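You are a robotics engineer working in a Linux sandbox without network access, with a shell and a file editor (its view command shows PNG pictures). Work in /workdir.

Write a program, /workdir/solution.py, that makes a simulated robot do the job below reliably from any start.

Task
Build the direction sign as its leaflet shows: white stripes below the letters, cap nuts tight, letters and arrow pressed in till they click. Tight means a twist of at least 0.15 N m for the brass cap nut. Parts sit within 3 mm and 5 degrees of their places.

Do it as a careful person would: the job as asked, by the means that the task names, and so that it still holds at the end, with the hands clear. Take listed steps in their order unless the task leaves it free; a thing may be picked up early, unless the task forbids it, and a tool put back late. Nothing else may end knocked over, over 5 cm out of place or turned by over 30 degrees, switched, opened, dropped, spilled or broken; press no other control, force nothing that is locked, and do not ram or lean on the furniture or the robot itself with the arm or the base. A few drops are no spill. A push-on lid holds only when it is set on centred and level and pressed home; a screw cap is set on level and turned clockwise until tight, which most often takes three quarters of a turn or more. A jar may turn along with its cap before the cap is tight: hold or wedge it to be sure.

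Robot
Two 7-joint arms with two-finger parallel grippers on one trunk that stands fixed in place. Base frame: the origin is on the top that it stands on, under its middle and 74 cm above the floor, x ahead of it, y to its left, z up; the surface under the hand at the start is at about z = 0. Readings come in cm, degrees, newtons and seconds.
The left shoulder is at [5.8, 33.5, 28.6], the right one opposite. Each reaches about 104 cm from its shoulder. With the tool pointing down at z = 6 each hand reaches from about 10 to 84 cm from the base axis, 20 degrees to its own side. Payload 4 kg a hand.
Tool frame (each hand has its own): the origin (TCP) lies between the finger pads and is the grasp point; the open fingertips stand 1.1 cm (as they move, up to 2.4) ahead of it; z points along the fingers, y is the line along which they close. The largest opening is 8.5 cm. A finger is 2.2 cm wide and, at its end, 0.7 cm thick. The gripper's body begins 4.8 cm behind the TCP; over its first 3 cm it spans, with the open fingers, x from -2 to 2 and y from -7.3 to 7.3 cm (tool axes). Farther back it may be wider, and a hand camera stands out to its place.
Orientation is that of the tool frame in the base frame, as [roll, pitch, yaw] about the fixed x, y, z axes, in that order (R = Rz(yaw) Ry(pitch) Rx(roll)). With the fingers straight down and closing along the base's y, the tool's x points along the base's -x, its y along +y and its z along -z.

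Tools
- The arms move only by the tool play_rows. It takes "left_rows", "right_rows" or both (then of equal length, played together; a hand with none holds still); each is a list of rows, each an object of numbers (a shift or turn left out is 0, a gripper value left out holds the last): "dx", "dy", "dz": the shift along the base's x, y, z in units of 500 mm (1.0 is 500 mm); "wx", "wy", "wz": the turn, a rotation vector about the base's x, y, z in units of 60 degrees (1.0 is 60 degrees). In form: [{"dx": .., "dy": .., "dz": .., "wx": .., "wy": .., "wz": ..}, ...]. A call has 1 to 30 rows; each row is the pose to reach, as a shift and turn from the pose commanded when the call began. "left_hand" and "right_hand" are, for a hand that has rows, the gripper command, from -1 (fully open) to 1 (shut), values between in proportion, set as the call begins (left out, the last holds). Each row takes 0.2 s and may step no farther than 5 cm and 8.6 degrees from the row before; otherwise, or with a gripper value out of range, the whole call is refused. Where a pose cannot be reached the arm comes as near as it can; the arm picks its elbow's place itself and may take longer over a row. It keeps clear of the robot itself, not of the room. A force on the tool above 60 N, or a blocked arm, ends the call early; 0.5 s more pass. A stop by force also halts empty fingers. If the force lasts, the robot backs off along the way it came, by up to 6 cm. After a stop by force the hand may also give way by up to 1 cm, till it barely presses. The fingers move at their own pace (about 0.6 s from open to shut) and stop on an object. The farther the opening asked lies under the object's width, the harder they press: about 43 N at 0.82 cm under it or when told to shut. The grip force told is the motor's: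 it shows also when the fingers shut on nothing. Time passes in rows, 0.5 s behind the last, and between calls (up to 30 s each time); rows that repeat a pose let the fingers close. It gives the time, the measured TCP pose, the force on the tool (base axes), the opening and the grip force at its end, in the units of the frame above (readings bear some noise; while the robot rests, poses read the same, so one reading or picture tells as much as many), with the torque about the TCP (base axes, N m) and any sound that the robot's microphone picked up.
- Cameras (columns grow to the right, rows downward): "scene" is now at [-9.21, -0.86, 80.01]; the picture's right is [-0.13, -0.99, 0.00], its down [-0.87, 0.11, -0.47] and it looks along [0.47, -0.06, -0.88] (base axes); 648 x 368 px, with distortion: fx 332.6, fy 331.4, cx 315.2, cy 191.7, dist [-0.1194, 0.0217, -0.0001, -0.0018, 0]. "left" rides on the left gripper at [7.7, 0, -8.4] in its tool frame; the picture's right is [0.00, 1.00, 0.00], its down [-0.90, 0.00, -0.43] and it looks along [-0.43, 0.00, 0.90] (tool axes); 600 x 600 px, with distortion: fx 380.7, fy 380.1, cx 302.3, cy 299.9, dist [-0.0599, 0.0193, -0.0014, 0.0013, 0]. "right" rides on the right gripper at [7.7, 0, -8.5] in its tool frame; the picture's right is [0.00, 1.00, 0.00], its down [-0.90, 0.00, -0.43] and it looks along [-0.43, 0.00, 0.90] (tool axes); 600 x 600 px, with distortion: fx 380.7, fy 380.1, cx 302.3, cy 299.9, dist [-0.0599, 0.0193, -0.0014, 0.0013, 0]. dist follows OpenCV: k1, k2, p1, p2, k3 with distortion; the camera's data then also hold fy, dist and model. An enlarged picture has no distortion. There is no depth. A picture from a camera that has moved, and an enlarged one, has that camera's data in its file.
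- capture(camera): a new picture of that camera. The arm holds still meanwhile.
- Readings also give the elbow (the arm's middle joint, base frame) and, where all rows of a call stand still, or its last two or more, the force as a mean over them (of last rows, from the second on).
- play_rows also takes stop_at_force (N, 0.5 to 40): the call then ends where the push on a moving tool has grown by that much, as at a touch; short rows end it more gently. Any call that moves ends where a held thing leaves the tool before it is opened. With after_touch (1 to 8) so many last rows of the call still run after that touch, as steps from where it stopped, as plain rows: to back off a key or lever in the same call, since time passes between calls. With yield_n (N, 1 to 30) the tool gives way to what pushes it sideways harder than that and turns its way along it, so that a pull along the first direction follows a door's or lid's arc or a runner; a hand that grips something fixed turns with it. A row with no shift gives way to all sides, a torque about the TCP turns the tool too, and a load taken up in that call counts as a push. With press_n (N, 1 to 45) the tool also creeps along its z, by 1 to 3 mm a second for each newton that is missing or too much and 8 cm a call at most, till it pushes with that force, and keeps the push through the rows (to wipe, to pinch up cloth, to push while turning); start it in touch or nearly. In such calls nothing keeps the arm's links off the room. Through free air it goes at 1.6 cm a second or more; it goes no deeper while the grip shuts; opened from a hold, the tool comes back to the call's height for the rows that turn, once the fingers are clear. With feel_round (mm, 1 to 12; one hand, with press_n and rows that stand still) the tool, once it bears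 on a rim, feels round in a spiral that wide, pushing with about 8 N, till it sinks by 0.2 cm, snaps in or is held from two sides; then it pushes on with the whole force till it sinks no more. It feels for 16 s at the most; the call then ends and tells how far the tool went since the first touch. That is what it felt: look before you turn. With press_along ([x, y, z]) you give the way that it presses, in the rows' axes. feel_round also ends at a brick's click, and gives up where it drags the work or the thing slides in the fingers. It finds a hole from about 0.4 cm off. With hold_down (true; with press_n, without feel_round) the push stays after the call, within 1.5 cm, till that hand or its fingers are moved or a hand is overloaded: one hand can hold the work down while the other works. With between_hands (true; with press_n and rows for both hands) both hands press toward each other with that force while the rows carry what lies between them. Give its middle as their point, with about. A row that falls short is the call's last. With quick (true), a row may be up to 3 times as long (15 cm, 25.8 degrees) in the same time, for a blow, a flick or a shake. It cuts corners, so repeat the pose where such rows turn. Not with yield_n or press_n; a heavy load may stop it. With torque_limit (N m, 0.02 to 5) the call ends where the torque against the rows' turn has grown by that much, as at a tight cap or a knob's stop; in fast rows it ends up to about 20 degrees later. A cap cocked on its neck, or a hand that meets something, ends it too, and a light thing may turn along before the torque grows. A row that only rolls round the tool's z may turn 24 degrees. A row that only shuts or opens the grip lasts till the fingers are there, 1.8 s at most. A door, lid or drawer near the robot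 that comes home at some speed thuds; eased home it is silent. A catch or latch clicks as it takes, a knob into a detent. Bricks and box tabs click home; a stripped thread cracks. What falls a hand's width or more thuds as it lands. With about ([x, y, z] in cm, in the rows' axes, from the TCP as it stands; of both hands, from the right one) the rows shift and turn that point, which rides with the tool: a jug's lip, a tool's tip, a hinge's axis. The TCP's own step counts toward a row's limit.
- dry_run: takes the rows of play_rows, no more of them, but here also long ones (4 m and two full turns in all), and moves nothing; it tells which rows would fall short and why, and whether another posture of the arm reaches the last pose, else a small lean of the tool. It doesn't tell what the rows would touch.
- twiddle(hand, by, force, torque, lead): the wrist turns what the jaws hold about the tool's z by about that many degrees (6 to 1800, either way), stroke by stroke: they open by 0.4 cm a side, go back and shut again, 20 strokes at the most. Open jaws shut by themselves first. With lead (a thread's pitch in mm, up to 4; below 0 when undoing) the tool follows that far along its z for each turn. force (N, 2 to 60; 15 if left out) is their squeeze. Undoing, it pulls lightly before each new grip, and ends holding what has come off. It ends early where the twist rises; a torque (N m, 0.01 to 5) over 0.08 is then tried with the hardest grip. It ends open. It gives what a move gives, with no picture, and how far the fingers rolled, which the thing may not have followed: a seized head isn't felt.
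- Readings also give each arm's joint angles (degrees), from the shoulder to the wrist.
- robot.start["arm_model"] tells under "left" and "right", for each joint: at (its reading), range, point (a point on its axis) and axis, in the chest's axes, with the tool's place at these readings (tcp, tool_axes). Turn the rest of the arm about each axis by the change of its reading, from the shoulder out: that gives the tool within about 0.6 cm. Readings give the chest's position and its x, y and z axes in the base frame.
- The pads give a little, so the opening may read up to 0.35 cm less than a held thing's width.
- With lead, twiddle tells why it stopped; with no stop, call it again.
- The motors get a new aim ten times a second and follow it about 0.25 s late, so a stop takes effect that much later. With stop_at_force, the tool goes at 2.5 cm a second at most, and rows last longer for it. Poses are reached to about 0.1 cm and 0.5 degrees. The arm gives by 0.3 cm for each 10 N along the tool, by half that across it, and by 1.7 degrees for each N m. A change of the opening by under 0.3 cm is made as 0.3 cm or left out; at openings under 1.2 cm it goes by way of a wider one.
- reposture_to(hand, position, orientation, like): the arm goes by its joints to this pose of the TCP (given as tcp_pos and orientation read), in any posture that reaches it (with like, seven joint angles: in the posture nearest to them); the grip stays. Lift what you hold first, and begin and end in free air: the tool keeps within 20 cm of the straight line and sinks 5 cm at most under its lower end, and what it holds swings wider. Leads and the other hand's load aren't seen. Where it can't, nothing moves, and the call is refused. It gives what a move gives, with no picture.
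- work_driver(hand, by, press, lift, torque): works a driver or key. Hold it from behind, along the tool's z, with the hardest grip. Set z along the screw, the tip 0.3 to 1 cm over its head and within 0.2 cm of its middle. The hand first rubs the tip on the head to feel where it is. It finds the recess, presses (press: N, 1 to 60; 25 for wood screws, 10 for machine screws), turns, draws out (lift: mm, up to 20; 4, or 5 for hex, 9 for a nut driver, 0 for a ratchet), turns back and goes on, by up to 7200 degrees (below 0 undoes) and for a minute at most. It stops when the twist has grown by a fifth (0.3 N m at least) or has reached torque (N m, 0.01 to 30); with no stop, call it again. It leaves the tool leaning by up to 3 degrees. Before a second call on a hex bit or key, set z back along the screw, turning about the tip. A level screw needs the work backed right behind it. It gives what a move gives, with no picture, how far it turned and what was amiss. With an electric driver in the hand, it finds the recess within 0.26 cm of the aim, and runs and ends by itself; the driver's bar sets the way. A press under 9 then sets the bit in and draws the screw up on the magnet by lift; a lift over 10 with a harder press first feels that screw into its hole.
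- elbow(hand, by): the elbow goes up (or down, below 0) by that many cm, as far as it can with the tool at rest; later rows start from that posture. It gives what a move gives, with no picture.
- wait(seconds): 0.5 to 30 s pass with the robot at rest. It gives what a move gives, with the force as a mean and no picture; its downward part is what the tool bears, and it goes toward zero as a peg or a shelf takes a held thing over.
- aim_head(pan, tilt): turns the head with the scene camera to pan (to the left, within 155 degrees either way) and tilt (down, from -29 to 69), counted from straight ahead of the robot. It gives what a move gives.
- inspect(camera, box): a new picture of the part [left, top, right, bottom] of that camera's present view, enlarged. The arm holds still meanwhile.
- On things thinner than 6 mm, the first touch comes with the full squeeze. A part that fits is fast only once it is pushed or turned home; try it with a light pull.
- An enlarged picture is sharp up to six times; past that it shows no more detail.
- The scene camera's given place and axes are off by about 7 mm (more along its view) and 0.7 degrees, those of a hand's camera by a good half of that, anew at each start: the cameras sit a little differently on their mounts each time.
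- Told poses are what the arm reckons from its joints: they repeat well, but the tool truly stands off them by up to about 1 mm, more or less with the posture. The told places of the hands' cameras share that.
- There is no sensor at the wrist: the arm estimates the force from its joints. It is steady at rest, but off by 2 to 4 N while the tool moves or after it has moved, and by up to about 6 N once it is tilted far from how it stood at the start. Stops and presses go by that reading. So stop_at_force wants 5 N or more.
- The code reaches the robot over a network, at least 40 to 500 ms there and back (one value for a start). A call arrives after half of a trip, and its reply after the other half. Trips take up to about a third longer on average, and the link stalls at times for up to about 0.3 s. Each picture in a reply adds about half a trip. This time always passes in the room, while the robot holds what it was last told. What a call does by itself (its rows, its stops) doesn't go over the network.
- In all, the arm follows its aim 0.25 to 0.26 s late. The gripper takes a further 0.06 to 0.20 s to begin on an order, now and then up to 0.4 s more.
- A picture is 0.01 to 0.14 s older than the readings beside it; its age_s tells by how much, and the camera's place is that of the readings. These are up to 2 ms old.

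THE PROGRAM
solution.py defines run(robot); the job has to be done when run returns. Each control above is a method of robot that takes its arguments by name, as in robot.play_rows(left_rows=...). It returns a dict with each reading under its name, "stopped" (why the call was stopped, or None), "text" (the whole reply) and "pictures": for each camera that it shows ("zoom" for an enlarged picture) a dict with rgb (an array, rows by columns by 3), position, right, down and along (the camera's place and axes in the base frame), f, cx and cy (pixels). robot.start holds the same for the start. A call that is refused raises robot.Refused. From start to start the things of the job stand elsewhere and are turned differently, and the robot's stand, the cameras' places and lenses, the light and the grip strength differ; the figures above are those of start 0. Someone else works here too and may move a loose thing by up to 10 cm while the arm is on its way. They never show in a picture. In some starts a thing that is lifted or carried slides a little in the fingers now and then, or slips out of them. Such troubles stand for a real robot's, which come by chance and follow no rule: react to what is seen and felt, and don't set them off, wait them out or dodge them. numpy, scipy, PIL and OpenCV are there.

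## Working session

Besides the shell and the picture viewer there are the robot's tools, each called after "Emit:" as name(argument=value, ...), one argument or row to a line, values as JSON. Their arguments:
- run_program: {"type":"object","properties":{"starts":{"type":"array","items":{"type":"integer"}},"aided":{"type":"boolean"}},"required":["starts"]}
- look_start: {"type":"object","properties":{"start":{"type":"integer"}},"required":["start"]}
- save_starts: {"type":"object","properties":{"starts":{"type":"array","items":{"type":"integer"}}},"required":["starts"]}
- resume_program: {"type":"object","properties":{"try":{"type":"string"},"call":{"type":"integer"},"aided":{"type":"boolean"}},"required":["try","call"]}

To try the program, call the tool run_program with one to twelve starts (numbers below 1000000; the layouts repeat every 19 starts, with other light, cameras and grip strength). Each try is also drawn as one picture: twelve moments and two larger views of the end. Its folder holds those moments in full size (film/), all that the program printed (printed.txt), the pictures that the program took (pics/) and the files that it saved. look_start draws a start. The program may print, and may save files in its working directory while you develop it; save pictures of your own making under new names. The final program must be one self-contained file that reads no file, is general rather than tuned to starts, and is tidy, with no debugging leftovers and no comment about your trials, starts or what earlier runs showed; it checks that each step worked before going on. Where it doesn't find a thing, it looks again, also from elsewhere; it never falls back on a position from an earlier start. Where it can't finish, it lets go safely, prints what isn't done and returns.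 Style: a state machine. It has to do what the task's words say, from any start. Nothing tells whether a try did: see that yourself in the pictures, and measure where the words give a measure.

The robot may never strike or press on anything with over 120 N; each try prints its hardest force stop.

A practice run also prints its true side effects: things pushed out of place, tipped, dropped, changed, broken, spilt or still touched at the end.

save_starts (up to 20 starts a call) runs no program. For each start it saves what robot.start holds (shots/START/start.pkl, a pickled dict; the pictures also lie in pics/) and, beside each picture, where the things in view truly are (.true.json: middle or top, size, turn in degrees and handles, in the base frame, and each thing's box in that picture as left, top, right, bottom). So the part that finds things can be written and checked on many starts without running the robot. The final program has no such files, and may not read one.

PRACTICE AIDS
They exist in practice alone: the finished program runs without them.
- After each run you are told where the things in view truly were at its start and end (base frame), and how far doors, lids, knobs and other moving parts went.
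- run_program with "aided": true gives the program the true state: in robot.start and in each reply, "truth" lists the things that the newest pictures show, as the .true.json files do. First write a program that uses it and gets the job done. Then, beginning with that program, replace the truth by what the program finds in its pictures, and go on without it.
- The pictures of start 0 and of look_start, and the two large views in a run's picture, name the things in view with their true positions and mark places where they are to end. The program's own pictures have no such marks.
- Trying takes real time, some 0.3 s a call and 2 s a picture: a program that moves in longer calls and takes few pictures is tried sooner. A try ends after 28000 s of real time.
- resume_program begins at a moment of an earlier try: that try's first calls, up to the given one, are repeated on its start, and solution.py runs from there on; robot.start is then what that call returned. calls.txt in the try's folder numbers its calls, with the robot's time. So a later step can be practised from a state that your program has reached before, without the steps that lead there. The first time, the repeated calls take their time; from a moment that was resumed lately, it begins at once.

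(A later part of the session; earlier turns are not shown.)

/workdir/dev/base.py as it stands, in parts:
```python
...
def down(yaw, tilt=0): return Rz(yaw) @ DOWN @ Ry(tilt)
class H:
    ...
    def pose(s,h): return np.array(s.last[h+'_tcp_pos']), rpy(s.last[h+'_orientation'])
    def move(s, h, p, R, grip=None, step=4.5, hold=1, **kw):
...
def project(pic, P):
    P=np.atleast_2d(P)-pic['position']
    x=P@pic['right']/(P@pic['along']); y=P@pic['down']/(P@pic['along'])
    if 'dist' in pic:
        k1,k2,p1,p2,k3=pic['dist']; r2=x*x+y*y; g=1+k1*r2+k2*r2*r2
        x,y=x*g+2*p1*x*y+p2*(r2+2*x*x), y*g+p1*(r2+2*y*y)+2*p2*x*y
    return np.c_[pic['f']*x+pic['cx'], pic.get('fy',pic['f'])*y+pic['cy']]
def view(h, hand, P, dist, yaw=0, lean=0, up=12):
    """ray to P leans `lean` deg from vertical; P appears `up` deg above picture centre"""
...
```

Emit:
run_program(
  starts=[0],
  aided=true,
)

```text
start 0: the program ran to its end; ended at 105 s after 72 calls; force stops 0; side effects: none; picture: runs/005_start0/film.png
truly, at the start (base frame, cm): dark sign backplate middle [33.3, -9.1, 2.2], turned -91.0 degrees; green sign slat middle [37.2, -38.0, 1.9], turned 0.0 degrees; blue sign slat middle [37.2, -47.0, 1.9], turned 0.0 degrees; standoff barrel middle [21.5, -16.5, 0.9], turned -173.0 degrees; standoff barrel middle [13.1, 1.3, 0.9], turned -54.0 degrees; standoff barrel middle [47.4, -1.1, 0.9], turned 20.0 degrees; standoff barrel middle [47.1, -7.0, 0.9], turned 109.0 degrees; brass cap nut middle [48.1, -14.1, 0.7], turned -158.0 degrees; brass cap nut middle [40.3, -32.3, 0.7], turned 98.0 degrees; brass cap nut middle [30.2, -57.0, 0.7], turned -40.0 degrees; brass cap nut middle [20.5, -27.5, 0.7], turned -156.0 degrees; white letter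 e middle [61.9, 26.9, 1.0], turned -113.0 degrees; white letter x middle [34.1, 41.6, 1.0], turned -93.0 degrees; white letter i middle [48.7, 37.0, 0.6], turned 139.0 degrees; white letter t middle [47.3, 7.8, 0.8], turned 86.0 degrees; white letter w middle [27.6, 11.8, 0.9], turned -150.0 degrees
truly, at the end (base frame, cm): dark sign backplate middle [33.3, -9.1, 2.2], turned -91.0 degrees; green sign slat middle [37.2, -38.0, 1.9], turned 0.0 degrees; blue sign slat middle [37.2, -47.0, 1.9], turned 0.0 degrees; standoff barrel middle [21.5, -16.5, 0.9], turned -173.0 degrees; standoff barrel middle [13.1, 1.3, 0.9], turned -54.0 degrees; standoff barrel middle [47.4, -1.1, 0.9], turned 20.0 degrees; standoff barrel middle [47.1, -7.0, 0.9], turned 109.0 degrees; brass cap nut middle [48.1, -14.1, 0.7], turned -158.0 degrees; brass cap nut middle [40.3, -32.3, 0.7], turned 98.0 degrees; brass cap nut middle [30.2, -57.0, 0.7], turned -40.0 degrees; brass cap nut middle [20.5, -27.5, 0.7], turned -156.0 degrees; white letter e middle [61.9, 26.9, 1.0], turned -113.0 degrees; white letter x middle [34.1, 41.6, 1.0], turned -93.0 degrees; white letter i middle [48.7, 37.0, 0.6], turned 139.0 degrees; white letter t middle [47.3, 7.8, 0.8], turned 86.0 degrees; white letter w middle [27.6, 11.8, 0.9], turned -150.0 degrees
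right want [ 31.5 -38.   11.2] got [31.43, -37.99, 11.17] None
right want [ 39.  -38.   11.2] got [39.1, -38.0, 11.15] None
right want [ 46.5 -38.   11.2] got [46.53, -37.94, 11.27] None
right want [ 54.  -38.   11.2] got [53.95, -38.06, 11.2] None
right want [ 31.5 -47.   11.2] got [31.5, -46.96, 11.18] None
right want [ 39.  -47.   11.2] got [39.06, -47.03, 11.2] None
right want [ 46.5 -47.   11.2] got [46.49, -47.0, 11.15] None
right want [ 54.  -47.   11.2] got [54.04, -47.04, 11.23] None
right want [ 43.2 -42.5  30.5] got [43.18, -42.44, 30.48] None
right want [ 37.2 -29.3  17. ] got [37.21, -29.32, 17.01] None
right want [ 40.3 -25.6   9.9] got [40.35, -25.57, 9.83] None
right want [ 45.8 -32.3   9.7] got [45.78, -32.33, 9.75] None
right want [39.3 -9.1 31.1] got [39.28, -9.01, 31.11] None
right want [34.9  2.9 15. ] got [34.97, 2.85, 14.95] None
right want [36.1  0.9 15. ] got [36.17, 0.91, 14.97] None
right want [26.9  2.9 15. ] got [26.89, 2.87, 15.01] None
right want [28.1  0.9 15. ] got [28.11, 0.78, 14.99] None
right want [ 26.9 -21.1  15. ] got [27.32, -16.39, 15.1] None
right want [ 28.1 -23.1  15. ] got [27.4, -16.52, 15.21] None
right want [ 34.9 -21.1  15. ] got [34.93, -21.12, 14.95] None
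right want [ 36.1 -23.1  15. ] got [36.17, -23.11, 15.04] None
right want [42.1 -7.  11.1] got [42.03, -6.97, 11.05] None
right want [52.6 -7.   9.9] got [52.66, -7.06, 9.91] None
right want [25.4 -7.  11.7] got [25.39, -6.98, 11.71] None
left want [67.4 26.9 10. ] got [62.37, 27.97, 11.67] stopped in row 10 (left hand): the arm was blocked (forearm on something outside); the commanded pose is now the measured one
left want [56.  26.9 10.8] got [56.02, 26.87, 10.77] None
left want [39.6 41.6 10. ] got [39.6, 41.58, 10.05] None
left want [28.2 41.6 10.8] got [33.75, 41.59, 10.37] None
left want [54.2 37.   9.6] got [54.26, 37.01, 9.58] None
left want [42.8 37.  10.4] got [45.23, 37.05, 10.25] None
left want [52.8  7.8  9.8] got [52.82, 7.75, 9.78] None
left want [41.4  7.8 10.6] got [41.39, 7.79, 10.59] None
left want [33.1 11.8  9.9] got [33.15, 11.82, 9.83] None
left want [27.4 11.8 12.3] got [27.37, 11.88, 12.36] None
left want [43.  22.  29.3] got [43.05, 21.94, 29.19] None
```

```bash
cd /workdir; cat > dev/mont.py <<'EOF'
import cv2,numpy as np
def mont(ims,out,cols=3,size=500,labels=None):
    L=[]
    for i,im in enumerate(ims):
        h,w=im.shape[:2]; k=size/max(h,w)
        t=np.zeros((size,size,3),np.uint8); r=cv2.resize(im,(int(w*k),int(h*k)),interpolation=cv2.INTER_AREA if k<1 else cv2.INTER_CUBIC)
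        t[:r.shape[0],:r.shape[1]]=r if r.ndim==3 else r[...,None]
        if labels: cv2.putText(t,str(labels[i]),(4,18),0,.55,(255,0,255),2)
        L.append(t)
    while len(L)%cols: L.append(np.zeros_like(L[0]))
    cv2.imwrite(out,np.vstack([np.hstack(L[i:i+cols]) for i in range(0,len(L),cols)])[:,:,::-1])
EOF
python3 -c "
import pickle,sys; sys.path.insert(0,'dev')
from mont import *
S=pickle.load(open('runs/005_start0/S.pkl','rb'))
n=['slats','slats_side','nut_side','nut_top','plate','studa0','barrel_side','barrel_top','board']
mont([S[k]['rgb'] for k in n],'view/a.png',3,500,n)
n=['arrow_top','e_top','e_side','x_top','x_side','i_top','i_side','t_top','t_side','w_top','w_side','green1']
mont([S[k]['rgb'] for k in n],'view/b.png',4,420,n)
"
```

```text
(no output)
```

View /workdir/view/a.png

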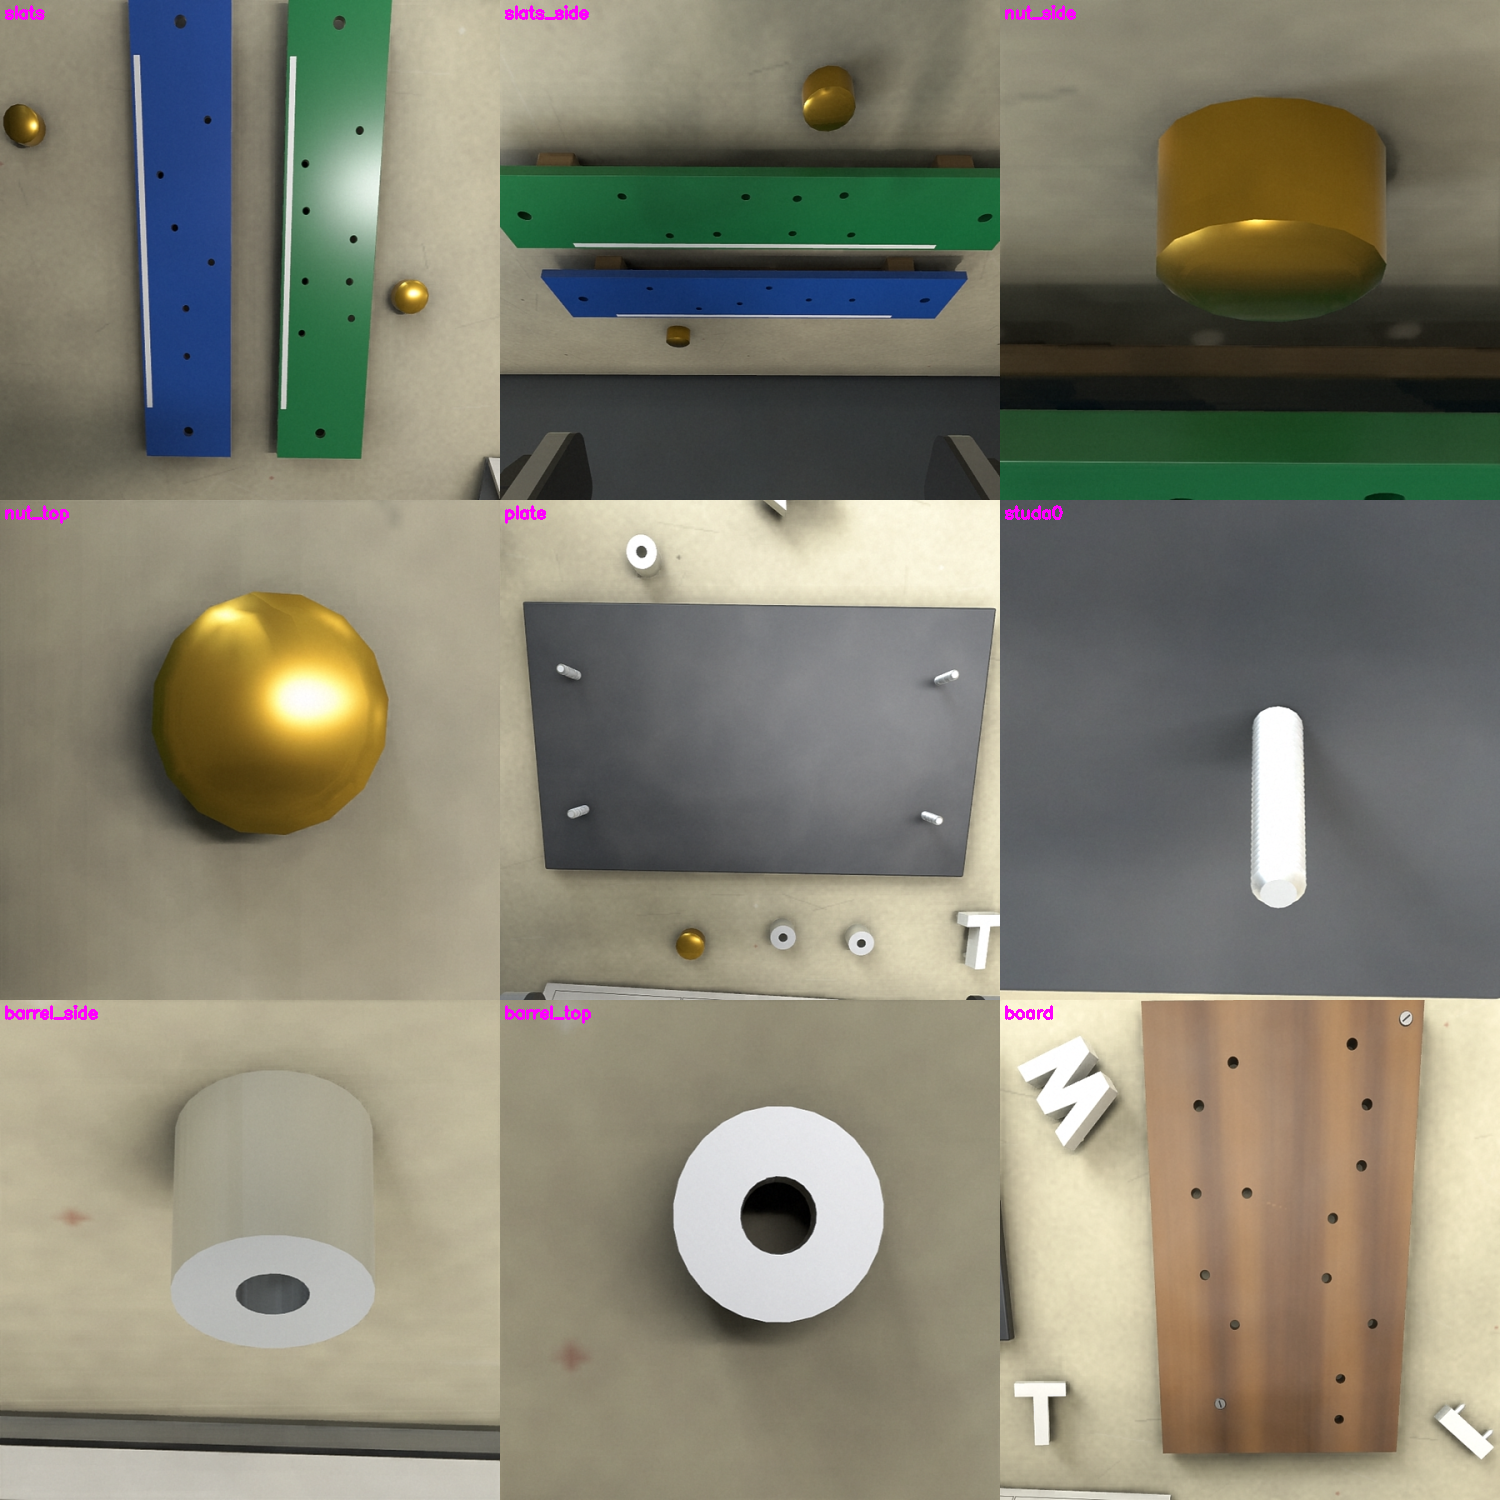

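View /workdir/view/b.png

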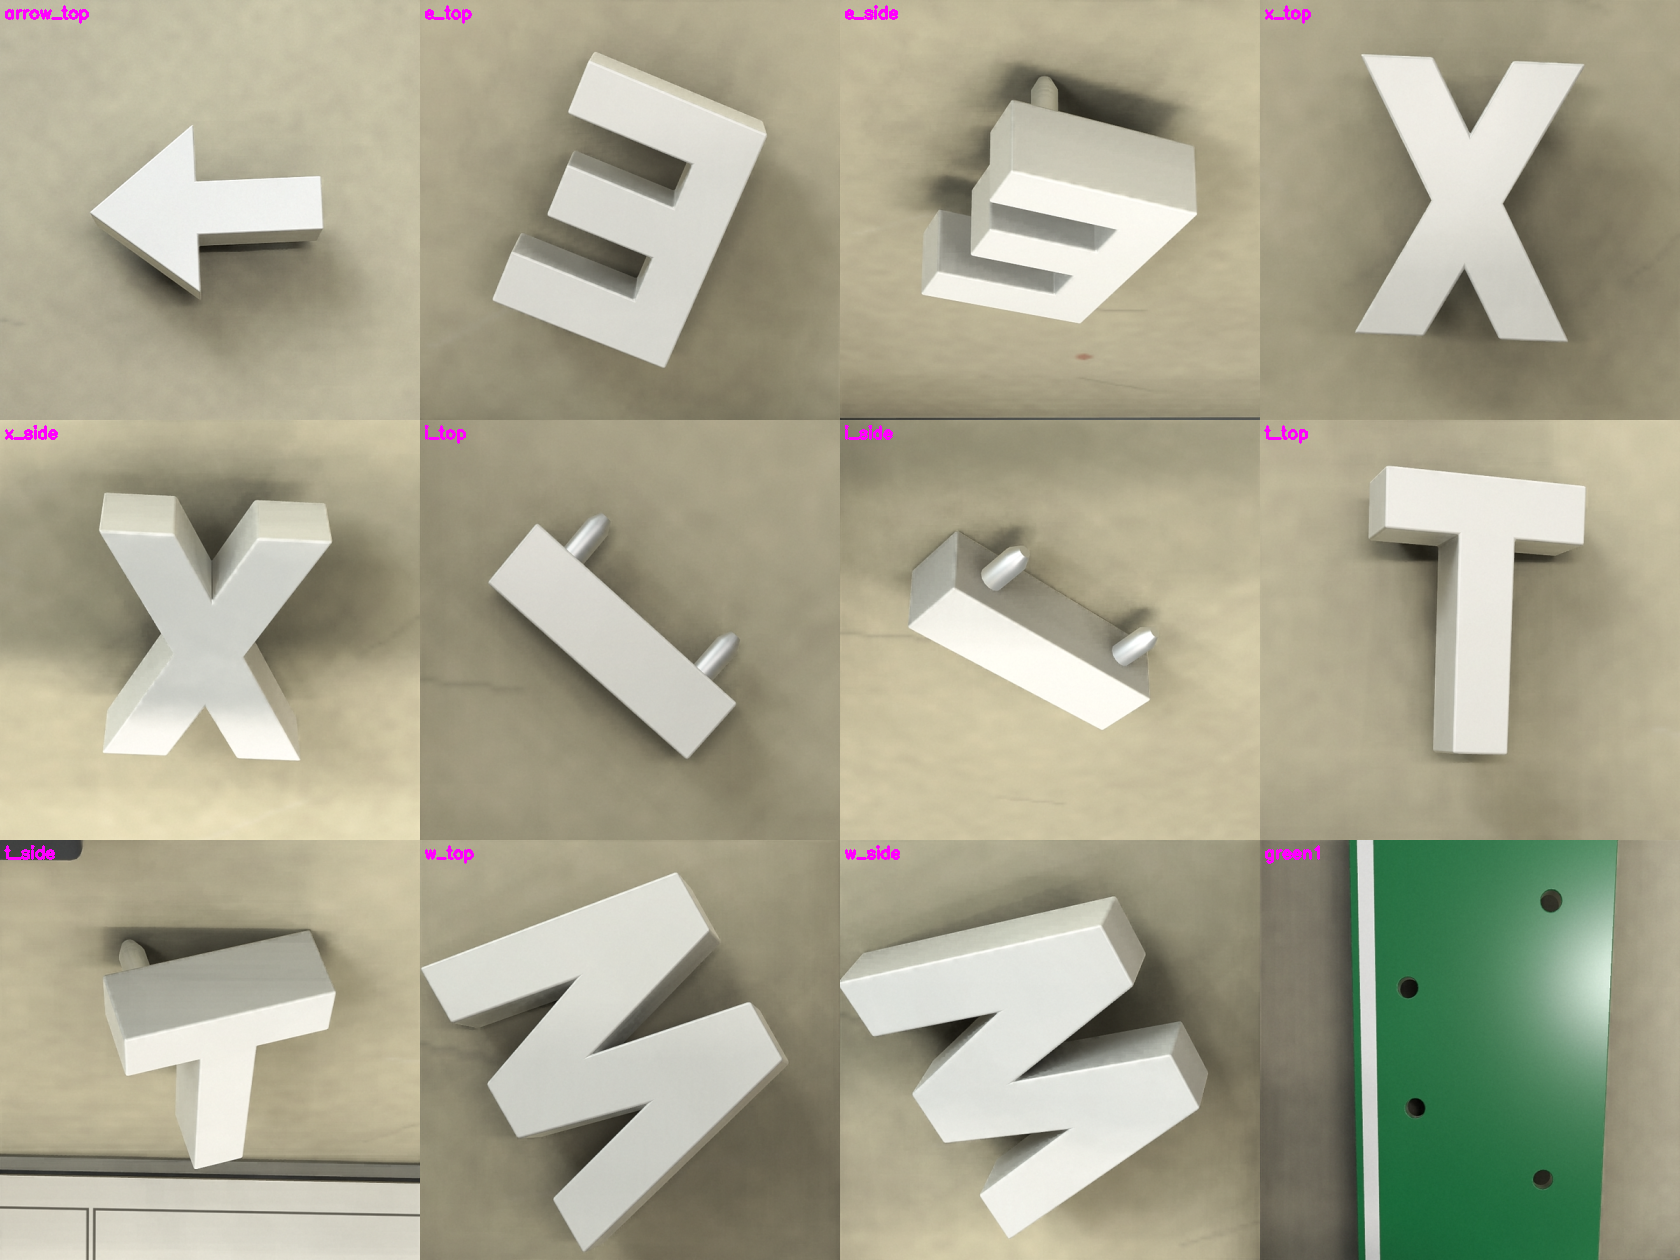

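```bash
cd /workdir
cat dev/base.py > solution.py; cat >> solution.py <<'EOF'
def run(robot):
    h=H(robot); S={}
    A=np.array
    def row(p,R,hand):
        p0,R0=h.pose(hand); a=(A(p)-p0)/50; b=Rot.from_matrix(R@R0.T).as_rotvec(degrees=True)/60
        return dict(dx=a[0],dy=a[1],dz=a[2],wx=b[0],wy=b[1],wz=b[2])
    for rows in ([([14,33,15],down(0)),([14,33,3],down(0))],[([30,10,15],down(0)),([2,13,15],down(90)),([2,13,3],down(90))],[([40,10,15],down(-90)),([40,10,15],down(-180)),([40,10,15],down(-270))],[([40,10,15],down(0))]):
        r=robot.dry_run(left_rows=[row(p,R,'left') for p,R in rows]); print({k:v for k,v in r.items()})
    h.move('right',[35,-35,25],down(0))
    def sweep(hand,P,tag):
        i=0
        for yaw,lean,dist in ((0,0,32),(0,25,25),(0,-10,20),(50,10,30),(100,20,24),(150,10,32),(80,40,28),(0,40,30),(-50,10,22),(-100,25,30),(-140,10,26),(-60,40,26),(0,10,40)):
            view(h,hand,A(P),dist,yaw=yaw,lean=lean,up=12)
            z=robot.capture(camera=hand)['pictures'][hand]; z['tcp']=h.pose(hand); z['q']=h.last[hand+'_joint angles']; S[f'{tag}{i}']=z; i+=1
    sweep('left',[39,22,.8],'L')
    h.move('left',[20,60,35],down(30))
    sweep('right',[39,22,.8],'R')
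    h.move('right',[35,-20,30],down(0))
    sweep('right',[39,-42.5,2.2],'S')
    S['start']=robot.start
    pickle.dump(S,open('S.pkl','wb'))
EOF
```

```text
(no output)
```

Emit:
run_program(
  starts=[0],
  aided=true,
)

```text
start 0: the program ran to its end; ended at 118 s after 85 calls; force stops 0; side effects: none; picture: runs/006_start0/film.png
truly, at the start (base frame, cm): dark sign backplate middle [33.3, -9.1, 2.2], turned -91.0 degrees; green sign slat middle [37.2, -38.0, 1.9], turned 0.0 degrees; blue sign slat middle [37.2, -47.0, 1.9], turned 0.0 degrees; standoff barrel middle [21.5, -16.5, 0.9], turned -173.0 degrees; standoff barrel middle [13.1, 1.3, 0.9], turned -54.0 degrees; standoff barrel middle [47.4, -1.1, 0.9], turned 20.0 degrees; standoff barrel middle [47.1, -7.0, 0.9], turned 109.0 degrees; brass cap nut middle [48.1, -14.1, 0.7], turned -158.0 degrees; brass cap nut middle [40.3, -32.3, 0.7], turned 98.0 degrees; brass cap nut middle [30.2, -57.0, 0.7], turned -40.0 degrees; brass cap nut middle [20.5, -27.5, 0.7], turned -156.0 degrees; white letter e middle [61.9, 26.9, 1.0], turned -113.0 degrees; white letter x middle [34.1, 41.6, 1.0], turned -93.0 degrees; white letter i middle [48.7, 37.0, 0.6], turned 139.0 degrees; white letter t middle [47.3, 7.8, 0.8], turned 86.0 degrees; white letter w middle [27.6, 11.8, 0.9], turned -150.0 degrees
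truly, at the end (base frame, cm): dark sign backplate middle [33.3, -9.1, 2.2], turned -91.0 degrees; green sign slat middle [37.2, -38.0, 1.9], turned 0.0 degrees; blue sign slat middle [37.2, -47.0, 1.9], turned 0.0 degrees; standoff barrel middle [21.5, -16.5, 0.9], turned -173.0 degrees; standoff barrel middle [13.1, 1.3, 0.9], turned -54.0 degrees; standoff barrel middle [47.4, -1.1, 0.9], turned 20.0 degrees; standoff barrel middle [47.1, -7.0, 0.9], turned 109.0 degrees; brass cap nut middle [48.1, -14.1, 0.7], turned -158.0 degrees; brass cap nut middle [40.3, -32.3, 0.7], turned 98.0 degrees; brass cap nut middle [30.2, -57.0, 0.7], turned -40.0 degrees; brass cap nut middle [20.5, -27.5, 0.7], turned -156.0 degrees; white letter e middle [61.9, 26.9, 1.0], turned -113.0 degrees; white letter x middle [34.1, 41.6, 1.0], turned -93.0 degrees; white letter i middle [48.7, 37.0, 0.6], turned 139.0 degrees; white letter t middle [47.3, 7.8, 0.8], turned 86.0 degrees; white letter w middle [27.6, 11.8, 0.9], turned -150.0 degrees
 19.71] None
left want [36.  27.2 16.6] got [35.99, 27.22, 16.53] None
left want [39.2 22.  31.3] got [39.21, 21.98, 31.41] None
right want [44.5 22.  22.8] got [44.08, 19.58, 22.83] None
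right want [37.7 22.  16.7] got [37.6, 22.05, 16.79] None
right want [46.2 22.   9.7] got [44.45, 21.93, 11.04] None
right want [40.3 23.5 21.4] got [40.28, 23.48, 21.48] None
right want [38.9 22.4 15.8] got [39.37, 22.71, 17.5] None
right want [37.6 22.8 23.4] got [39.36, 22.71, 17.51] None
right want [37.7 14.8 18.1] got [37.75, 14.75, 18.1] None
right want [30.4 22.  19.7] got [30.31, 21.98, 19.68] None
right want [41.2 19.4 13.6] got [41.22, 19.5, 13.51] None
right want [39.6 25.4 21.2] got [39.87, 23.91, 19.55] None
right want [37.  20.3 17.5] got [36.93, 20.29, 17.46] None
right want [36.  27.2 16.6] got [36.28, 24.51, 16.92] None
right want [39.2 22.  31.3] got [39.15, 21.97, 31.29] None
right want [ 44.5 -42.5  24.2] got [44.52, -42.48, 24.19] None
right want [ 37.7 -42.5  18.1] got [41.82, -42.12, 21.64] stopped in row 3 (right hand): the arm was blocked (upper arm on something outside); the commanded pose is now the measured one
right want [ 46.2 -42.5  11.1] got [46.2, -42.67, 11.05] None
right want [ 40.3 -41.   22.8] got [41.53, -41.19, 20.32] stopped in row 7 (right hand): the arm was blocked; the commanded pose is now the measured one
right want [ 38.9 -42.1  17.2] got [41.24, -40.09, 20.2] stopped in row 3 (right hand): the arm was blocked (upper arm on something outside); the commanded pose is now the measured one
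right want [ 37.6 -41.7  24.8] got [41.04, -40.29, 20.65] stopped in row 3 (right hand): the arm was blocked; the commanded pose is now the measured one
right want [ 37.7 -49.7  19.5] got [41.04, -40.54, 21.41] stopped in row 2 (right hand): the arm was blocked (upper arm on something outside); the commanded pose is now the measured one
right want [ 30.4 -42.5  21.1] got [40.8, -39.66, 21.24] stopped in row 2 (right hand): the arm was blocked (upper arm on something outside); the commanded pose is now the measured one
right want [ 41.2 -45.1  15. ] got [40.99, -39.38, 20.5] stopped in row 3 (right hand): the arm was blocked (upper arm on something outside); the commanded pose is now the measured one
right want [ 39.6 -39.1  22.6] got [39.67, -39.04, 22.61] None
right want [ 37.  -44.2  18.9] got [36.91, -44.24, 18.9] None
right want [ 36.  -37.3  18. ] got [36.0, -37.26, 17.96] None
right want [ 39.2 -42.5  32.7] got [39.12, -42.51, 32.72] None
```

```bash
cd /workdir; head -4 runs/006_start0/printed.txt | cut -c1-1500; sed -n 5,18p runs/006_start0/printed.txt; python3 -c "
import pickle,numpy as np
S=pickle.load(open('runs/006_start0/S.pkl','rb'))
for k,v in S.items():
    if k!='start': print(k,v['q'])
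"
```

```text
{'stopped': None, 'text': "left hand would fall short: row 1, 2 (row 1: the arm would meet the robot's body; short by 7.5 cm and 0.0 degrees; no clear posture reaches the last pose from here)", 'left hand would fall short': "row 1, 2 (row 1: the arm would meet the robot's body; short by 7.5 cm and 0.0 degrees; no clear posture reaches the last pose from here)", 'truth': [{'name': 'dark sign backplate', 'centre': [33.3, -9.1, 2.2], 'size': [31.0, 18.0, 4.3], 'yaw': -91.0, 'tilt': 0, 'foot_top_z': [0.0, 4.3]}, {'name': 'green sign slat', 'centre': [37.2, -38.0, 1.9], 'size': [28.0, 5.8, 0.6], 'yaw': 0.0, 'tilt': 0, 'foot_top_z': [1.6, 2.2]}, {'name': 'blue sign slat', 'centre': [37.2, -47.0, 1.9], 'size': [28.0, 5.8, 0.6], 'yaw': 0.0, 'tilt': 0, 'foot_top_z': [1.6, 2.2]}, {'name': 'standoff barrel', 'centre': [21.5, -16.5, 0.9], 'size': [1.9, 1.8, 1.8], 'yaw': -173.0, 'tilt': 0, 'foot_top_z': [0.0, 1.8]}, {'name': 'standoff barrel', 'centre': [13.1, 1.3, 0.9], 'size': [1.9, 1.8, 1.8], 'yaw': -54.0, 'tilt': 0, 'foot_top_z': [0.0, 1.8]}, {'name': 'standoff barrel', 'centre': [47.4, -1.1, 0.9], 'size': [1.9, 1.8, 1.8], 'yaw': 20.0, 'tilt': 0, 'foot_top_z': [0.0, 1.8]}, {'name': 'standoff barrel', 'centre': [47.1, -7.0, 0.9], 'size': [1.9, 1.8, 1.8], 'yaw': 109.0, 'tilt': 0, 'foot_top_z': [0.0, 1.8]}, {'name': 'brass cap nut', 'centre': [48.1, -14.1, 0.7], 'size': [2.2, 2.2, 1.4], 'yaw': -158.0, 'tilt': 0, 'foot_top_z': [0.0, 1.4]}, {'name': 'brass cap nut', 'centre': [40.3, -32.3,
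{'stopped': None, 'text': 'left hand would fall short: row 3 (row 3: joint 4 at its end (1 is at the shoulder); short by 6.6 cm and 0.0 degrees; no clear posture reaches the last pose from here; it does with the tool turned by [0.0, -15.0, 0.0] degrees about the base axes)', 'left hand would fall short': 'row 3 (row 3: joint 4 at its end (1 is at the shoulder); short by 6.6 cm and 0.0 degrees; no clear posture reaches the last pose from here; it does with the tool turned by [0.0, -15.0, 0.0] degrees about the base axes)', 'truth': [{'name': 'dark sign backplate', 'centre': [33.3, -9.1, 2.2], 'size': [31.0, 18.0, 4.3], 'yaw': -91.0, 'tilt': 0, 'foot_top_z': [0.0, 4.3]}, {'name': 'green sign slat', 'centre': [37.2, -38.0, 1.9], 'size': [28.0, 5.8, 0.6], 'yaw': 0.0, 'tilt': 0, 'foot_top_z': [1.6, 2.2]}, {'name': 'blue sign slat', 'centre': [37.2, -47.0, 1.9], 'size': [28.0, 5.8, 0.6], 'yaw': 0.0, 'tilt': 0, 'foot_top_z': [1.6, 2.2]}, {'name': 'standoff barrel', 'centre': [21.5, -16.5, 0.9], 'size': [1.9, 1.8, 1.8], 'yaw': -173.0, 'tilt': 0, 'foot_top_z': [0.0, 1.8]}, {'name': 'standoff barrel', 'centre': [13.1, 1.3, 0.9], 'size': [1.9, 1.8, 1.8], 'yaw': -54.0, 'tilt': 0, 'foot_top_z': [0.0, 1.8]}, {'name': 'standoff barrel', 'centre': [47.4, -1.1, 0.9], 'size': [1.9, 1.8, 1.8], 'yaw': 20.0, 'tilt': 0, 'foot_top_z': [0.0, 1.8]}, {'name': 'standoff barrel', 'centre': [47.1, -7.0, 0.9], 'size': [1.9, 1.8, 1.8], 'yaw': 109.0, 'tilt': 0, 'foot_top_z': [0.0, 1.8]}, {'name': 'brass cap
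{'stopped': None, 'text': 'left hand would fall short: row 2, 3 (row 2: joint 6, 7 at its end (1 is at the shoulder); short by 0.1 cm and 78.0 degrees; another posture of the arm reaches the last pose)', 'left hand would fall short': 'row 2, 3 (row 2: joint 6, 7 at its end (1 is at the shoulder); short by 0.1 cm and 78.0 degrees; another posture of the arm reaches the last pose)', 'truth': [{'name': 'dark sign backplate', 'centre': [33.3, -9.1, 2.2], 'size': [31.0, 18.0, 4.3], 'yaw': -91.0, 'tilt': 0, 'foot_top_z': [0.0, 4.3]}, {'name': 'green sign slat', 'centre': [37.2, -38.0, 1.9], 'size': [28.0, 5.8, 0.6], 'yaw': 0.0, 'tilt': 0, 'foot_top_z': [1.6, 2.2]}, {'name': 'blue sign slat', 'centre': [37.2, -47.0, 1.9], 'size': [28.0, 5.8, 0.6], 'yaw': 0.0, 'tilt': 0, 'foot_top_z': [1.6, 2.2]}, {'name': 'standoff barrel', 'centre': [21.5, -16.5, 0.9], 'size': [1.9, 1.8, 1.8], 'yaw': -173.0, 'tilt': 0, 'foot_top_z': [0.0, 1.8]}, {'name': 'standoff barrel', 'centre': [13.1, 1.3, 0.9], 'size': [1.9, 1.8, 1.8], 'yaw': -54.0, 'tilt': 0, 'foot_top_z': [0.0, 1.8]}, {'name': 'standoff barrel', 'centre': [47.4, -1.1, 0.9], 'size': [1.9, 1.8, 1.8], 'yaw': 20.0, 'tilt': 0, 'foot_top_z': [0.0, 1.8]}, {'name': 'standoff barrel', 'centre': [47.1, -7.0, 0.9], 'size': [1.9, 1.8, 1.8], 'yaw': 109.0, 'tilt': 0, 'foot_top_z': [0.0, 1.8]}, {'name': 'brass cap nut', 'centre': [48.1, -14.1, 0.7], 'size': [2.2, 2.2, 1.4], 'yaw': -158.0, 'tilt': 0, 'foot_top_z': [0.0, 1.4]}, {'name': 'brass cap nut', 'ce
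{'stopped': None, 'text': 'every row is in reach', 'every row is in reach': '', 'truth': [{'name': 'dark sign backplate', 'centre': [33.3, -9.1, 2.2], 'size': [31.0, 18.0, 4.3], 'yaw': -91.0, 'tilt': 0, 'foot_top_z': [0.0, 4.3]}, {'name': 'green sign slat', 'centre': [37.2, -38.0, 1.9], 'size': [28.0, 5.8, 0.6], 'yaw': 0.0, 'tilt': 0, 'foot_top_z': [1.6, 2.2]}, {'name': 'blue sign slat', 'centre': [37.2, -47.0, 1.9], 'size': [28.0, 5.8, 0.6], 'yaw': 0.0, 'tilt': 0, 'foot_top_z': [1.6, 2.2]}, {'name': 'standoff barrel', 'centre': [21.5, -16.5, 0.9], 'size': [1.9, 1.8, 1.8], 'yaw': -173.0, 'tilt': 0, 'foot_top_z': [0.0, 1.8]}, {'name': 'standoff barrel', 'centre': [13.1, 1.3, 0.9], 'size': [1.9, 1.8, 1.8], 'yaw': -54.0, 'tilt': 0, 'foot_top_z': [0.0, 1.8]}, {'name': 'standoff barrel', 'centre': [47.4, -1.1, 0.9], 'size': [1.9, 1.8, 1.8], 'yaw': 20.0, 'tilt': 0, 'foot_top_z': [0.0, 1.8]}, {'name': 'standoff barrel', 'centre': [47.1, -7.0, 0.9], 'size': [1.9, 1.8, 1.8], 'yaw': 109.0, 'tilt': 0, 'foot_top_z': [0.0, 1.8]}, {'name': 'brass cap nut', 'centre': [48.1, -14.1, 0.7], 'size': [2.2, 2.2, 1.4], 'yaw': -158.0, 'tilt': 0, 'foot_top_z': [0.0, 1.4]}, {'name': 'brass cap nut', 'centre': [40.3, -32.3, 0.7], 'size': [2.2, 2.2, 1.4], 'yaw': 98.0, 'tilt': 0, 'foot_top_z': [0.0, 1.4]}, {'name': 'brass cap nut', 'centre': [30.2, -57.0, 0.7], 'size': [2.2, 2.2, 1.4], 'yaw': -40.0, 'tilt': 0, 'foot_top_z': [0.0, 1.4]}, {'name': 'brass cap nut', 'centre': [20.5, -27.5, 0.7], 'size': [2.2
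left want [44.5 22.  22.8] got [44.48, 22.05, 22.84] None
left want [37.7 22.  16.7] got [37.68, 21.96, 16.71] None
left want [46.2 22.   9.7] got [46.16, 21.99, 9.61] None
left want [40.3 23.5 21.4] got [40.27, 23.48, 21.46] None
left want [38.9 22.4 15.8] got [38.91, 22.45, 15.86] None
left want [37.6 22.8 23.4] got [37.61, 22.78, 23.42] None
left want [37.7 14.8 18.1] got [37.73, 14.76, 18.08] None
left want [30.4 22.  19.7] got [30.36, 22.02, 19.62] None
left want [41.2 19.4 13.6] got [41.23, 19.48, 13.61] None
left want [39.6 25.4 21.2] got [39.78, 24.2, 19.75] None
left want [37.  20.3 17.5] got [39.59, 23.99, 19.71] None
left want [36.  27.2 16.6] got [35.99, 27.22, 16.53] None
left want [39.2 22.  31.3] got [39.21, 21.98, 31.41] None
right want [44.5 22.  22.8] got [44.08, 19.58, 22.83] None
L0 [-13.4, 32.7, -43.2, 88.1, 16.0, 79.8, 148.1]
L1 [-14.0, 13.3, -43.2, 127.1, 25.0, 35.6, 132.8]
L2 [-9.3, 51.6, -38.3, 84.5, 20.7, 75.7, 147.8]
L3 [-13.9, 16.8, -33.7, 108.5, 7.4, 58.7, 107.2]
L4 [7.3, 20.4, -19.4, 114.3, 15.2, 51.3, 44.2]
L5 [5.3, 6.3, -12.8, 114.8, 0.9, 55.4, 11.4]
L6 [30.4, 29.9, -24.5, 102.0, 32.2, 73.7, 30.3]
L7 [22.5, -8.8, -19.3, 144.7, 32.9, 27.3, 110.7]
L8 [-12.4, 34.4, -50.5, 109.8, 33.3, 55.4, 175.3]
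L9 [-27.4, 87.0, -131.9, 113.3, 67.0, 117.6, 175.4]
L10 [-26.9, 86.7, -131.5, 113.5, 66.9, 117.5, 175.2]
L11 [-50.6, 90.6, -133.2, 136.5, 71.2, 95.8, 150.0]
L12 [-32.4, 51.2, -108.7, 94.2, 45.1, 102.7, 106.5]
R0 [48.7, 70.2, -42.0, 3.3, 30.4, 115.3, 125.0]
R1 [49.0, 52.3, -37.8, 60.8, 41.7, 74.2, 94.7]
R2 [47.6, 79.2, -43.6, 6.4, 29.5, 105.9, 125.3]
R3 [52.0, 63.9, -40.9, 22.6, 35.6, 101.7, 163.3]
R4 [38.5, 79.8, -108.8, 49.8, 93.8, 107.3, 175.3]
R5 [38.5, 79.8, -108.7, 49.7, 93.7, 107.3, 175.3]
R6 [11.5, 82.3, -110.7, 98.2, 93.0, 86.3, 148.8]
R7 [48.5, 63.3, -78.3, 72.4, 84.5, 99.8, 64.3]
R8 [31.1, 73.6, -84.8, 55.8, 70.9, 92.3, 42.8]
R9 [60.4, 73.5, -69.7, 2.4, 72.5, 113.3, 29.2]
R10 [36.6, 59.4, -64.3, 61.3, 53.9, 82.9, -49.4]
R11 [67.0, 76.2, -56.2, 2.0, 67.5, 114.9, 25.6]
R12 [55.8, 62.8, -68.5, 5.3, 62.9, 116.9, 117.4]
S0 [-52.2, 56.9, -91.5, 86.7, 48.8, 103.6, 142.8]
S1 [-61.7, 55.2, -97.0, 103.4, 52.6, 90.9, 137.1]
S2 [-44.0, 70.3, -78.6, 83.5, 55.0, 101.0, 143.6]
S3 [-56.3, 57.6, -96.1, 103.6, 54.7, 94.9, 171.3]
S4 [-55.3, 59.4, -98.8, 105.1, 55.8, 96.1, 173.0]
S5 [-54.3, 63.2, -104.1, 105.8, 58.5, 101.5, 175.6]
S6 [-54.4, 63.3, -106.0, 106.0, 59.2, 103.0, 175.4]
S7 [-54.4, 63.1, -106.5, 107.4, 59.0, 101.6, 173.4]
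S8 [-54.8, 62.4, -104.1, 107.2, 58.1, 98.8, 165.3]
S9 [-52.4, 28.4, -73.8, 109.7, 39.1, 73.3, 43.9]
S10 [-76.0, 26.5, -71.5, 117.6, 28.3, 54.4, 30.1]
S11 [-42.4, 23.0, -76.0, 133.5, 59.4, 60.7, 47.1]
S12 [-65.7, 49.0, -108.7, 93.1, 44.7, 104.9, 140.4]
```

View /workdir/runs/006_start0/film.png

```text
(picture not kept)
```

```bash
cd /workdir; cat > dev/ba.py <<'EOF'
import pickle,numpy as np,cv2,sys
sys.path.insert(0,'dev')
from base import *
from scipy.optimize import least_squares
np.set_printoptions(precision=3,suppress=True,linewidth=170)
def rays(pic,uv):
    uv=np.atleast_2d(np.array(uv,float))
    K=np.array([[pic['f'],0,pic['cx']],[0,pic.get('fy',pic['f']),pic['cy']],[0,0,1]])
    n=cv2.undistortPointsIter(uv[:,None],K,np.array(pic.get('dist',np.zeros(5))),None,None,(3,30,1e-9))[:,0]
    return n[:,:1]*pic['right']+n[:,1:]*pic['down']+pic['along']
def onplane(pic,uv,z):
    d=rays(pic,uv); return pic['position']+d*((z-pic['position'][2])/d[:,2])[:,None]
def rect(pic,x0,x1,y0,y1,z,res):
    X,Y=np.meshgrid(np.arange(x0,x1,1/res),np.arange(y0,y1,1/res),indexing='ij')
    uv=project(pic,np.c_[X.ravel(),Y.ravel(),np.full(X.size,z)]).astype(np.float32).reshape(*X.shape,2)
    return cv2.remap(pic['rgb'],uv[...,0],uv[...,1],cv2.INTER_CUBIC)
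def holes(pic,box,z):
    res=30; im=rect(pic,*box,z,res).astype(np.float32).max(2)
    bg=cv2.morphologyEx(im,cv2.MORPH_CLOSE,cv2.getStructuringElement(cv2.MORPH_ELLIPSE,(31,31)))
    m=((im<0.72*bg)&(bg>20)).astype(np.uint8)
    n,l,st,c=cv2.connectedComponentsWithStats(m); out=[]
    for i in range(1,n):
        if 60<st[i,4]<450 and .7<st[i,2]/st[i,3]<1.4 and st[i,4]>.62*st[i,2]*st[i,3]:
            out.append([box[0]+c[i,1]/res,box[2]+c[i,0]/res,z,2*np.sqrt(st[i,4]/np.pi)/res])
    return np.array(out)
def corrected(pic,x):
    p=dict(pic); M=np.c_[pic['right'],pic['down'],pic['along']]
    p['position']=pic['position']+M@x[:3]; M=M@Rot.from_rotvec(x[3:6],degrees=True).as_matrix()
    p['right'],p['down'],p['along']=M.T
    if len(x)>6:
        p['f']=pic['f']*(1+x[6]/100); p['fy']=pic.get('fy',pic['f'])*(1+x[6]/100); p['cx']=pic['cx']+x[7]; p['cy']=pic['cy']+x[8]
    return p
if __name__=='__main__':
  S=pickle.load(open('runs/006_start0/S.pkl','rb'))
  for tag,box,z in (('L',(26,53,13,31),.6),('R',(26,53,13,31),.6),('S',(22,52,-51,-34),2.2)):
    pics=[S[f'{tag}{i}'] for i in range(13)]
    det=[holes(p,box,z) for p in pics]
    ref=max(det,key=len)[:,:3].copy(); obs=[]
    for i,(p,d) in enumerate(zip(pics,det)):
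        for q in d:
            j=np.linalg.norm(ref-q[:3],axis=1).argmin()
            if np.linalg.norm(ref[j]-q[:3])<1.2: obs.append((i,j,project(p,q[:3])[0]))
    I=np.array([o[0] for o in obs]);J=np.array([o[1] for o in obs]);U=np.array([o[2] for o in obs])
    for nx,free in ((6,0),(6,1),(9,1)):
        def f(v):
            x=v[:nx]; P=v[nx:nx+ref.size].reshape(-1,3); r=np.zeros_like(U); e=v[nx+ref.size:].reshape(-1,6)
            for i,p in enumerate(pics):
                c=corrected(p,x)
                if free: c=corrected(c,e[i])
                r[I==i]=project(c,P[J[I==i]])-U[I==i]
            return np.r_[r.ravel()/.15,(e/[.04,.04,.04,.06,.06,.06]).ravel()]
        s=least_squares(f,np.r_[np.zeros(nx),ref.ravel(),np.zeros(78*free)],loss='soft_l1')
        P=s.x[nx:nx+ref.size].reshape(-1,3)
        print(tag,len(obs),'he',s.x[:nx],'med px',np.median(abs(s.fun[:U.size]))*.15,'z',P[:,2].mean(),P[:,2].std(), 'xy',P[:,:2].mean(0))
        if free and nx==6:
            e=s.x[nx+ref.size:].reshape(-1,6); print('  pose err rms',np.sqrt((e**2).mean(0)))
            print(P[np.lexsort((P[:,0],np.round(P[:,1]/8.5)))].T)
    print('dia',np.sort(max(det,key=len)[:,3]))
EOF
python3 dev/ba.py
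```

```text
L 157 he [-0.019  0.061  0.231 -0.182  0.248  0.041] med px 0.1080630912949232 z 1.3483265713123664 0.010936128495872577 xy [36.219 24.525]
L 157 he [ 0.036  0.083  0.194 -0.177  0.09   0.239] med px 0.03130235272813309 z 1.382282335818274 0.006212369005586937 xy [36.227 24.541]
  pose err rms [0.01  0.012 0.013 0.038 0.016 0.014]
[[26.419 28.657 33.509 38.365 41.523 28.671 32.023 33.515 35.022 38.627 45.138 47.946 41.537]
 [21.159 19.104 18.794 19.188 21.031 29.016 28.83  21.898 27.183 26.898 27.992 27.988 29.954]
 [ 1.363  1.382  1.388  1.387  1.386  1.38   1.384  1.388  1.384  1.38   1.382  1.381  1.384]]
L 157 he [ 0.007  0.071  0.198  0.027  0.066  0.169 -0.166 -0.696 -1.612] med px 0.03274367582018556 z 1.3649434492627672 0.011157549127131627 xy [36.213 24.546]
dia [0.631 0.668 0.669 0.671 0.671 0.672 0.673 0.674 0.675 0.676 0.677 0.677 0.679]
R 152 he [-0.068 -0.028  0.784 -0.625 -0.248 -0.232] med px 0.11128098622990025 z 1.3238271450670405 0.007574370073635516 xy [36.969 24.86 ]
R 152 he [-0.067 -0.033  0.63  -0.712 -0.207 -0.413] med px 0.030554701544488694 z 1.3318604069376754 0.006275962568121217 xy [36.95  24.868]
  pose err rms [0.011 0.012 0.014 0.015 0.016 0.013]
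[[28.557 33.414 38.273 41.435 28.566 31.924 33.419 34.926 38.533 45.053 47.859 41.445]
 [19.146 18.836 19.23  21.074 29.063 28.877 21.941 27.23  26.945 28.041 28.039 29.995]
 [ 1.339  1.339  1.335  1.328  1.335  1.338  1.338  1.331  1.332  1.323  1.321  1.324]]
R 152 he [-0.087 -0.035  0.63  -0.676 -0.227 -0.461  0.049 -0.52  -0.27 ] med px 0.027940921820729162 z 1.335257534007398 0.003205546946434506 xy [36.947 24.867]
dia [0.659 0.665 0.669 0.672 0.673 0.678 0.68  0.681 0.681 0.687 0.689 0.691]
S 226 he [-0.128 -0.043  0.704 -0.716 -0.112 -0.307] med px 0.07889219084712806 z 2.1455676120452183 0.014310604151739814 xy [ 37.112 -41.872]
S 226 he [-0.087 -0.009  0.735 -0.636 -0.145 -0.537] med px 0.03144334409229543 z 2.143865698303269 0.017083978312800185 xy [ 37.115 -41.88 ]
  pose err rms [0.009 0.008 0.017 0.011 0.016 0.016]
[[ 24.974  33.055  36.099  41.034  44.134  49.327  30.009  32.346  35.018  38.139  39.231  42.523  24.957  30.496  36.653  39.227  41.525  49.316]
 [-46.941 -48.336 -47.531 -46.926 -46.931 -46.925 -45.443 -39.608 -39.453 -45.288 -39.346 -39.444 -37.966 -36.463 -36.454 -36.551 -36.296 -37.936]
 [  2.166   2.137   2.139   2.145   2.128   2.115   2.154   2.154   2.139   2.132   2.136   2.134   2.193   2.163   2.141   2.142   2.144   2.126]]
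S 226 he [-0.106 -0.031  0.737 -0.622 -0.166 -0.544  0.089 -0.436 -0.304] med px 0.029978586273159635 z 2.138180440289667 0.010677486944571678 xy [ 37.112 -41.88 ]
dia [0.451 0.458 0.462 0.464 0.465 0.465 0.47  0.479 0.488 0.489 0.49  0.495 0.506 0.512 0.673 0.691 0.711 0.723]
```

```bash
cd /workdir
python3 -c "
import sys; sys.path.insert(0,'dev')
from ba import *
ims=[]
for s in (0,4,11,15):
    p=pickle.load(open(f'shots/{s}/start.pkl','rb'))['pictures']['scene']
    im=rect(p,-25,85,-100,80,0,4.5)
    for x in range(-20,85,10): 
        cv2.line(im,(0,int((x+25)*4.5)),(2000,int((x+25)*4.5)),(255,0,0) if x==0 else (255,255,0),1)
    for y in range(-100,80,10): cv2.line(im,(int((y+100)*4.5),0),(int((y+100)*4.5),2000),(255,0,0) if y==0 else (255,255,0),1)
    im=cv2.addWeighted(im,.35,rect(p,-25,85,-100,80,0,4.5),.65,0)
    ims.append(im[::-1,::-1])
cv2.imwrite('view/a.png',np.vstack([np.hstack(ims[:2]),np.hstack(ims[2:])])[:,:,::-1])
"
```

```text
(no output)
```

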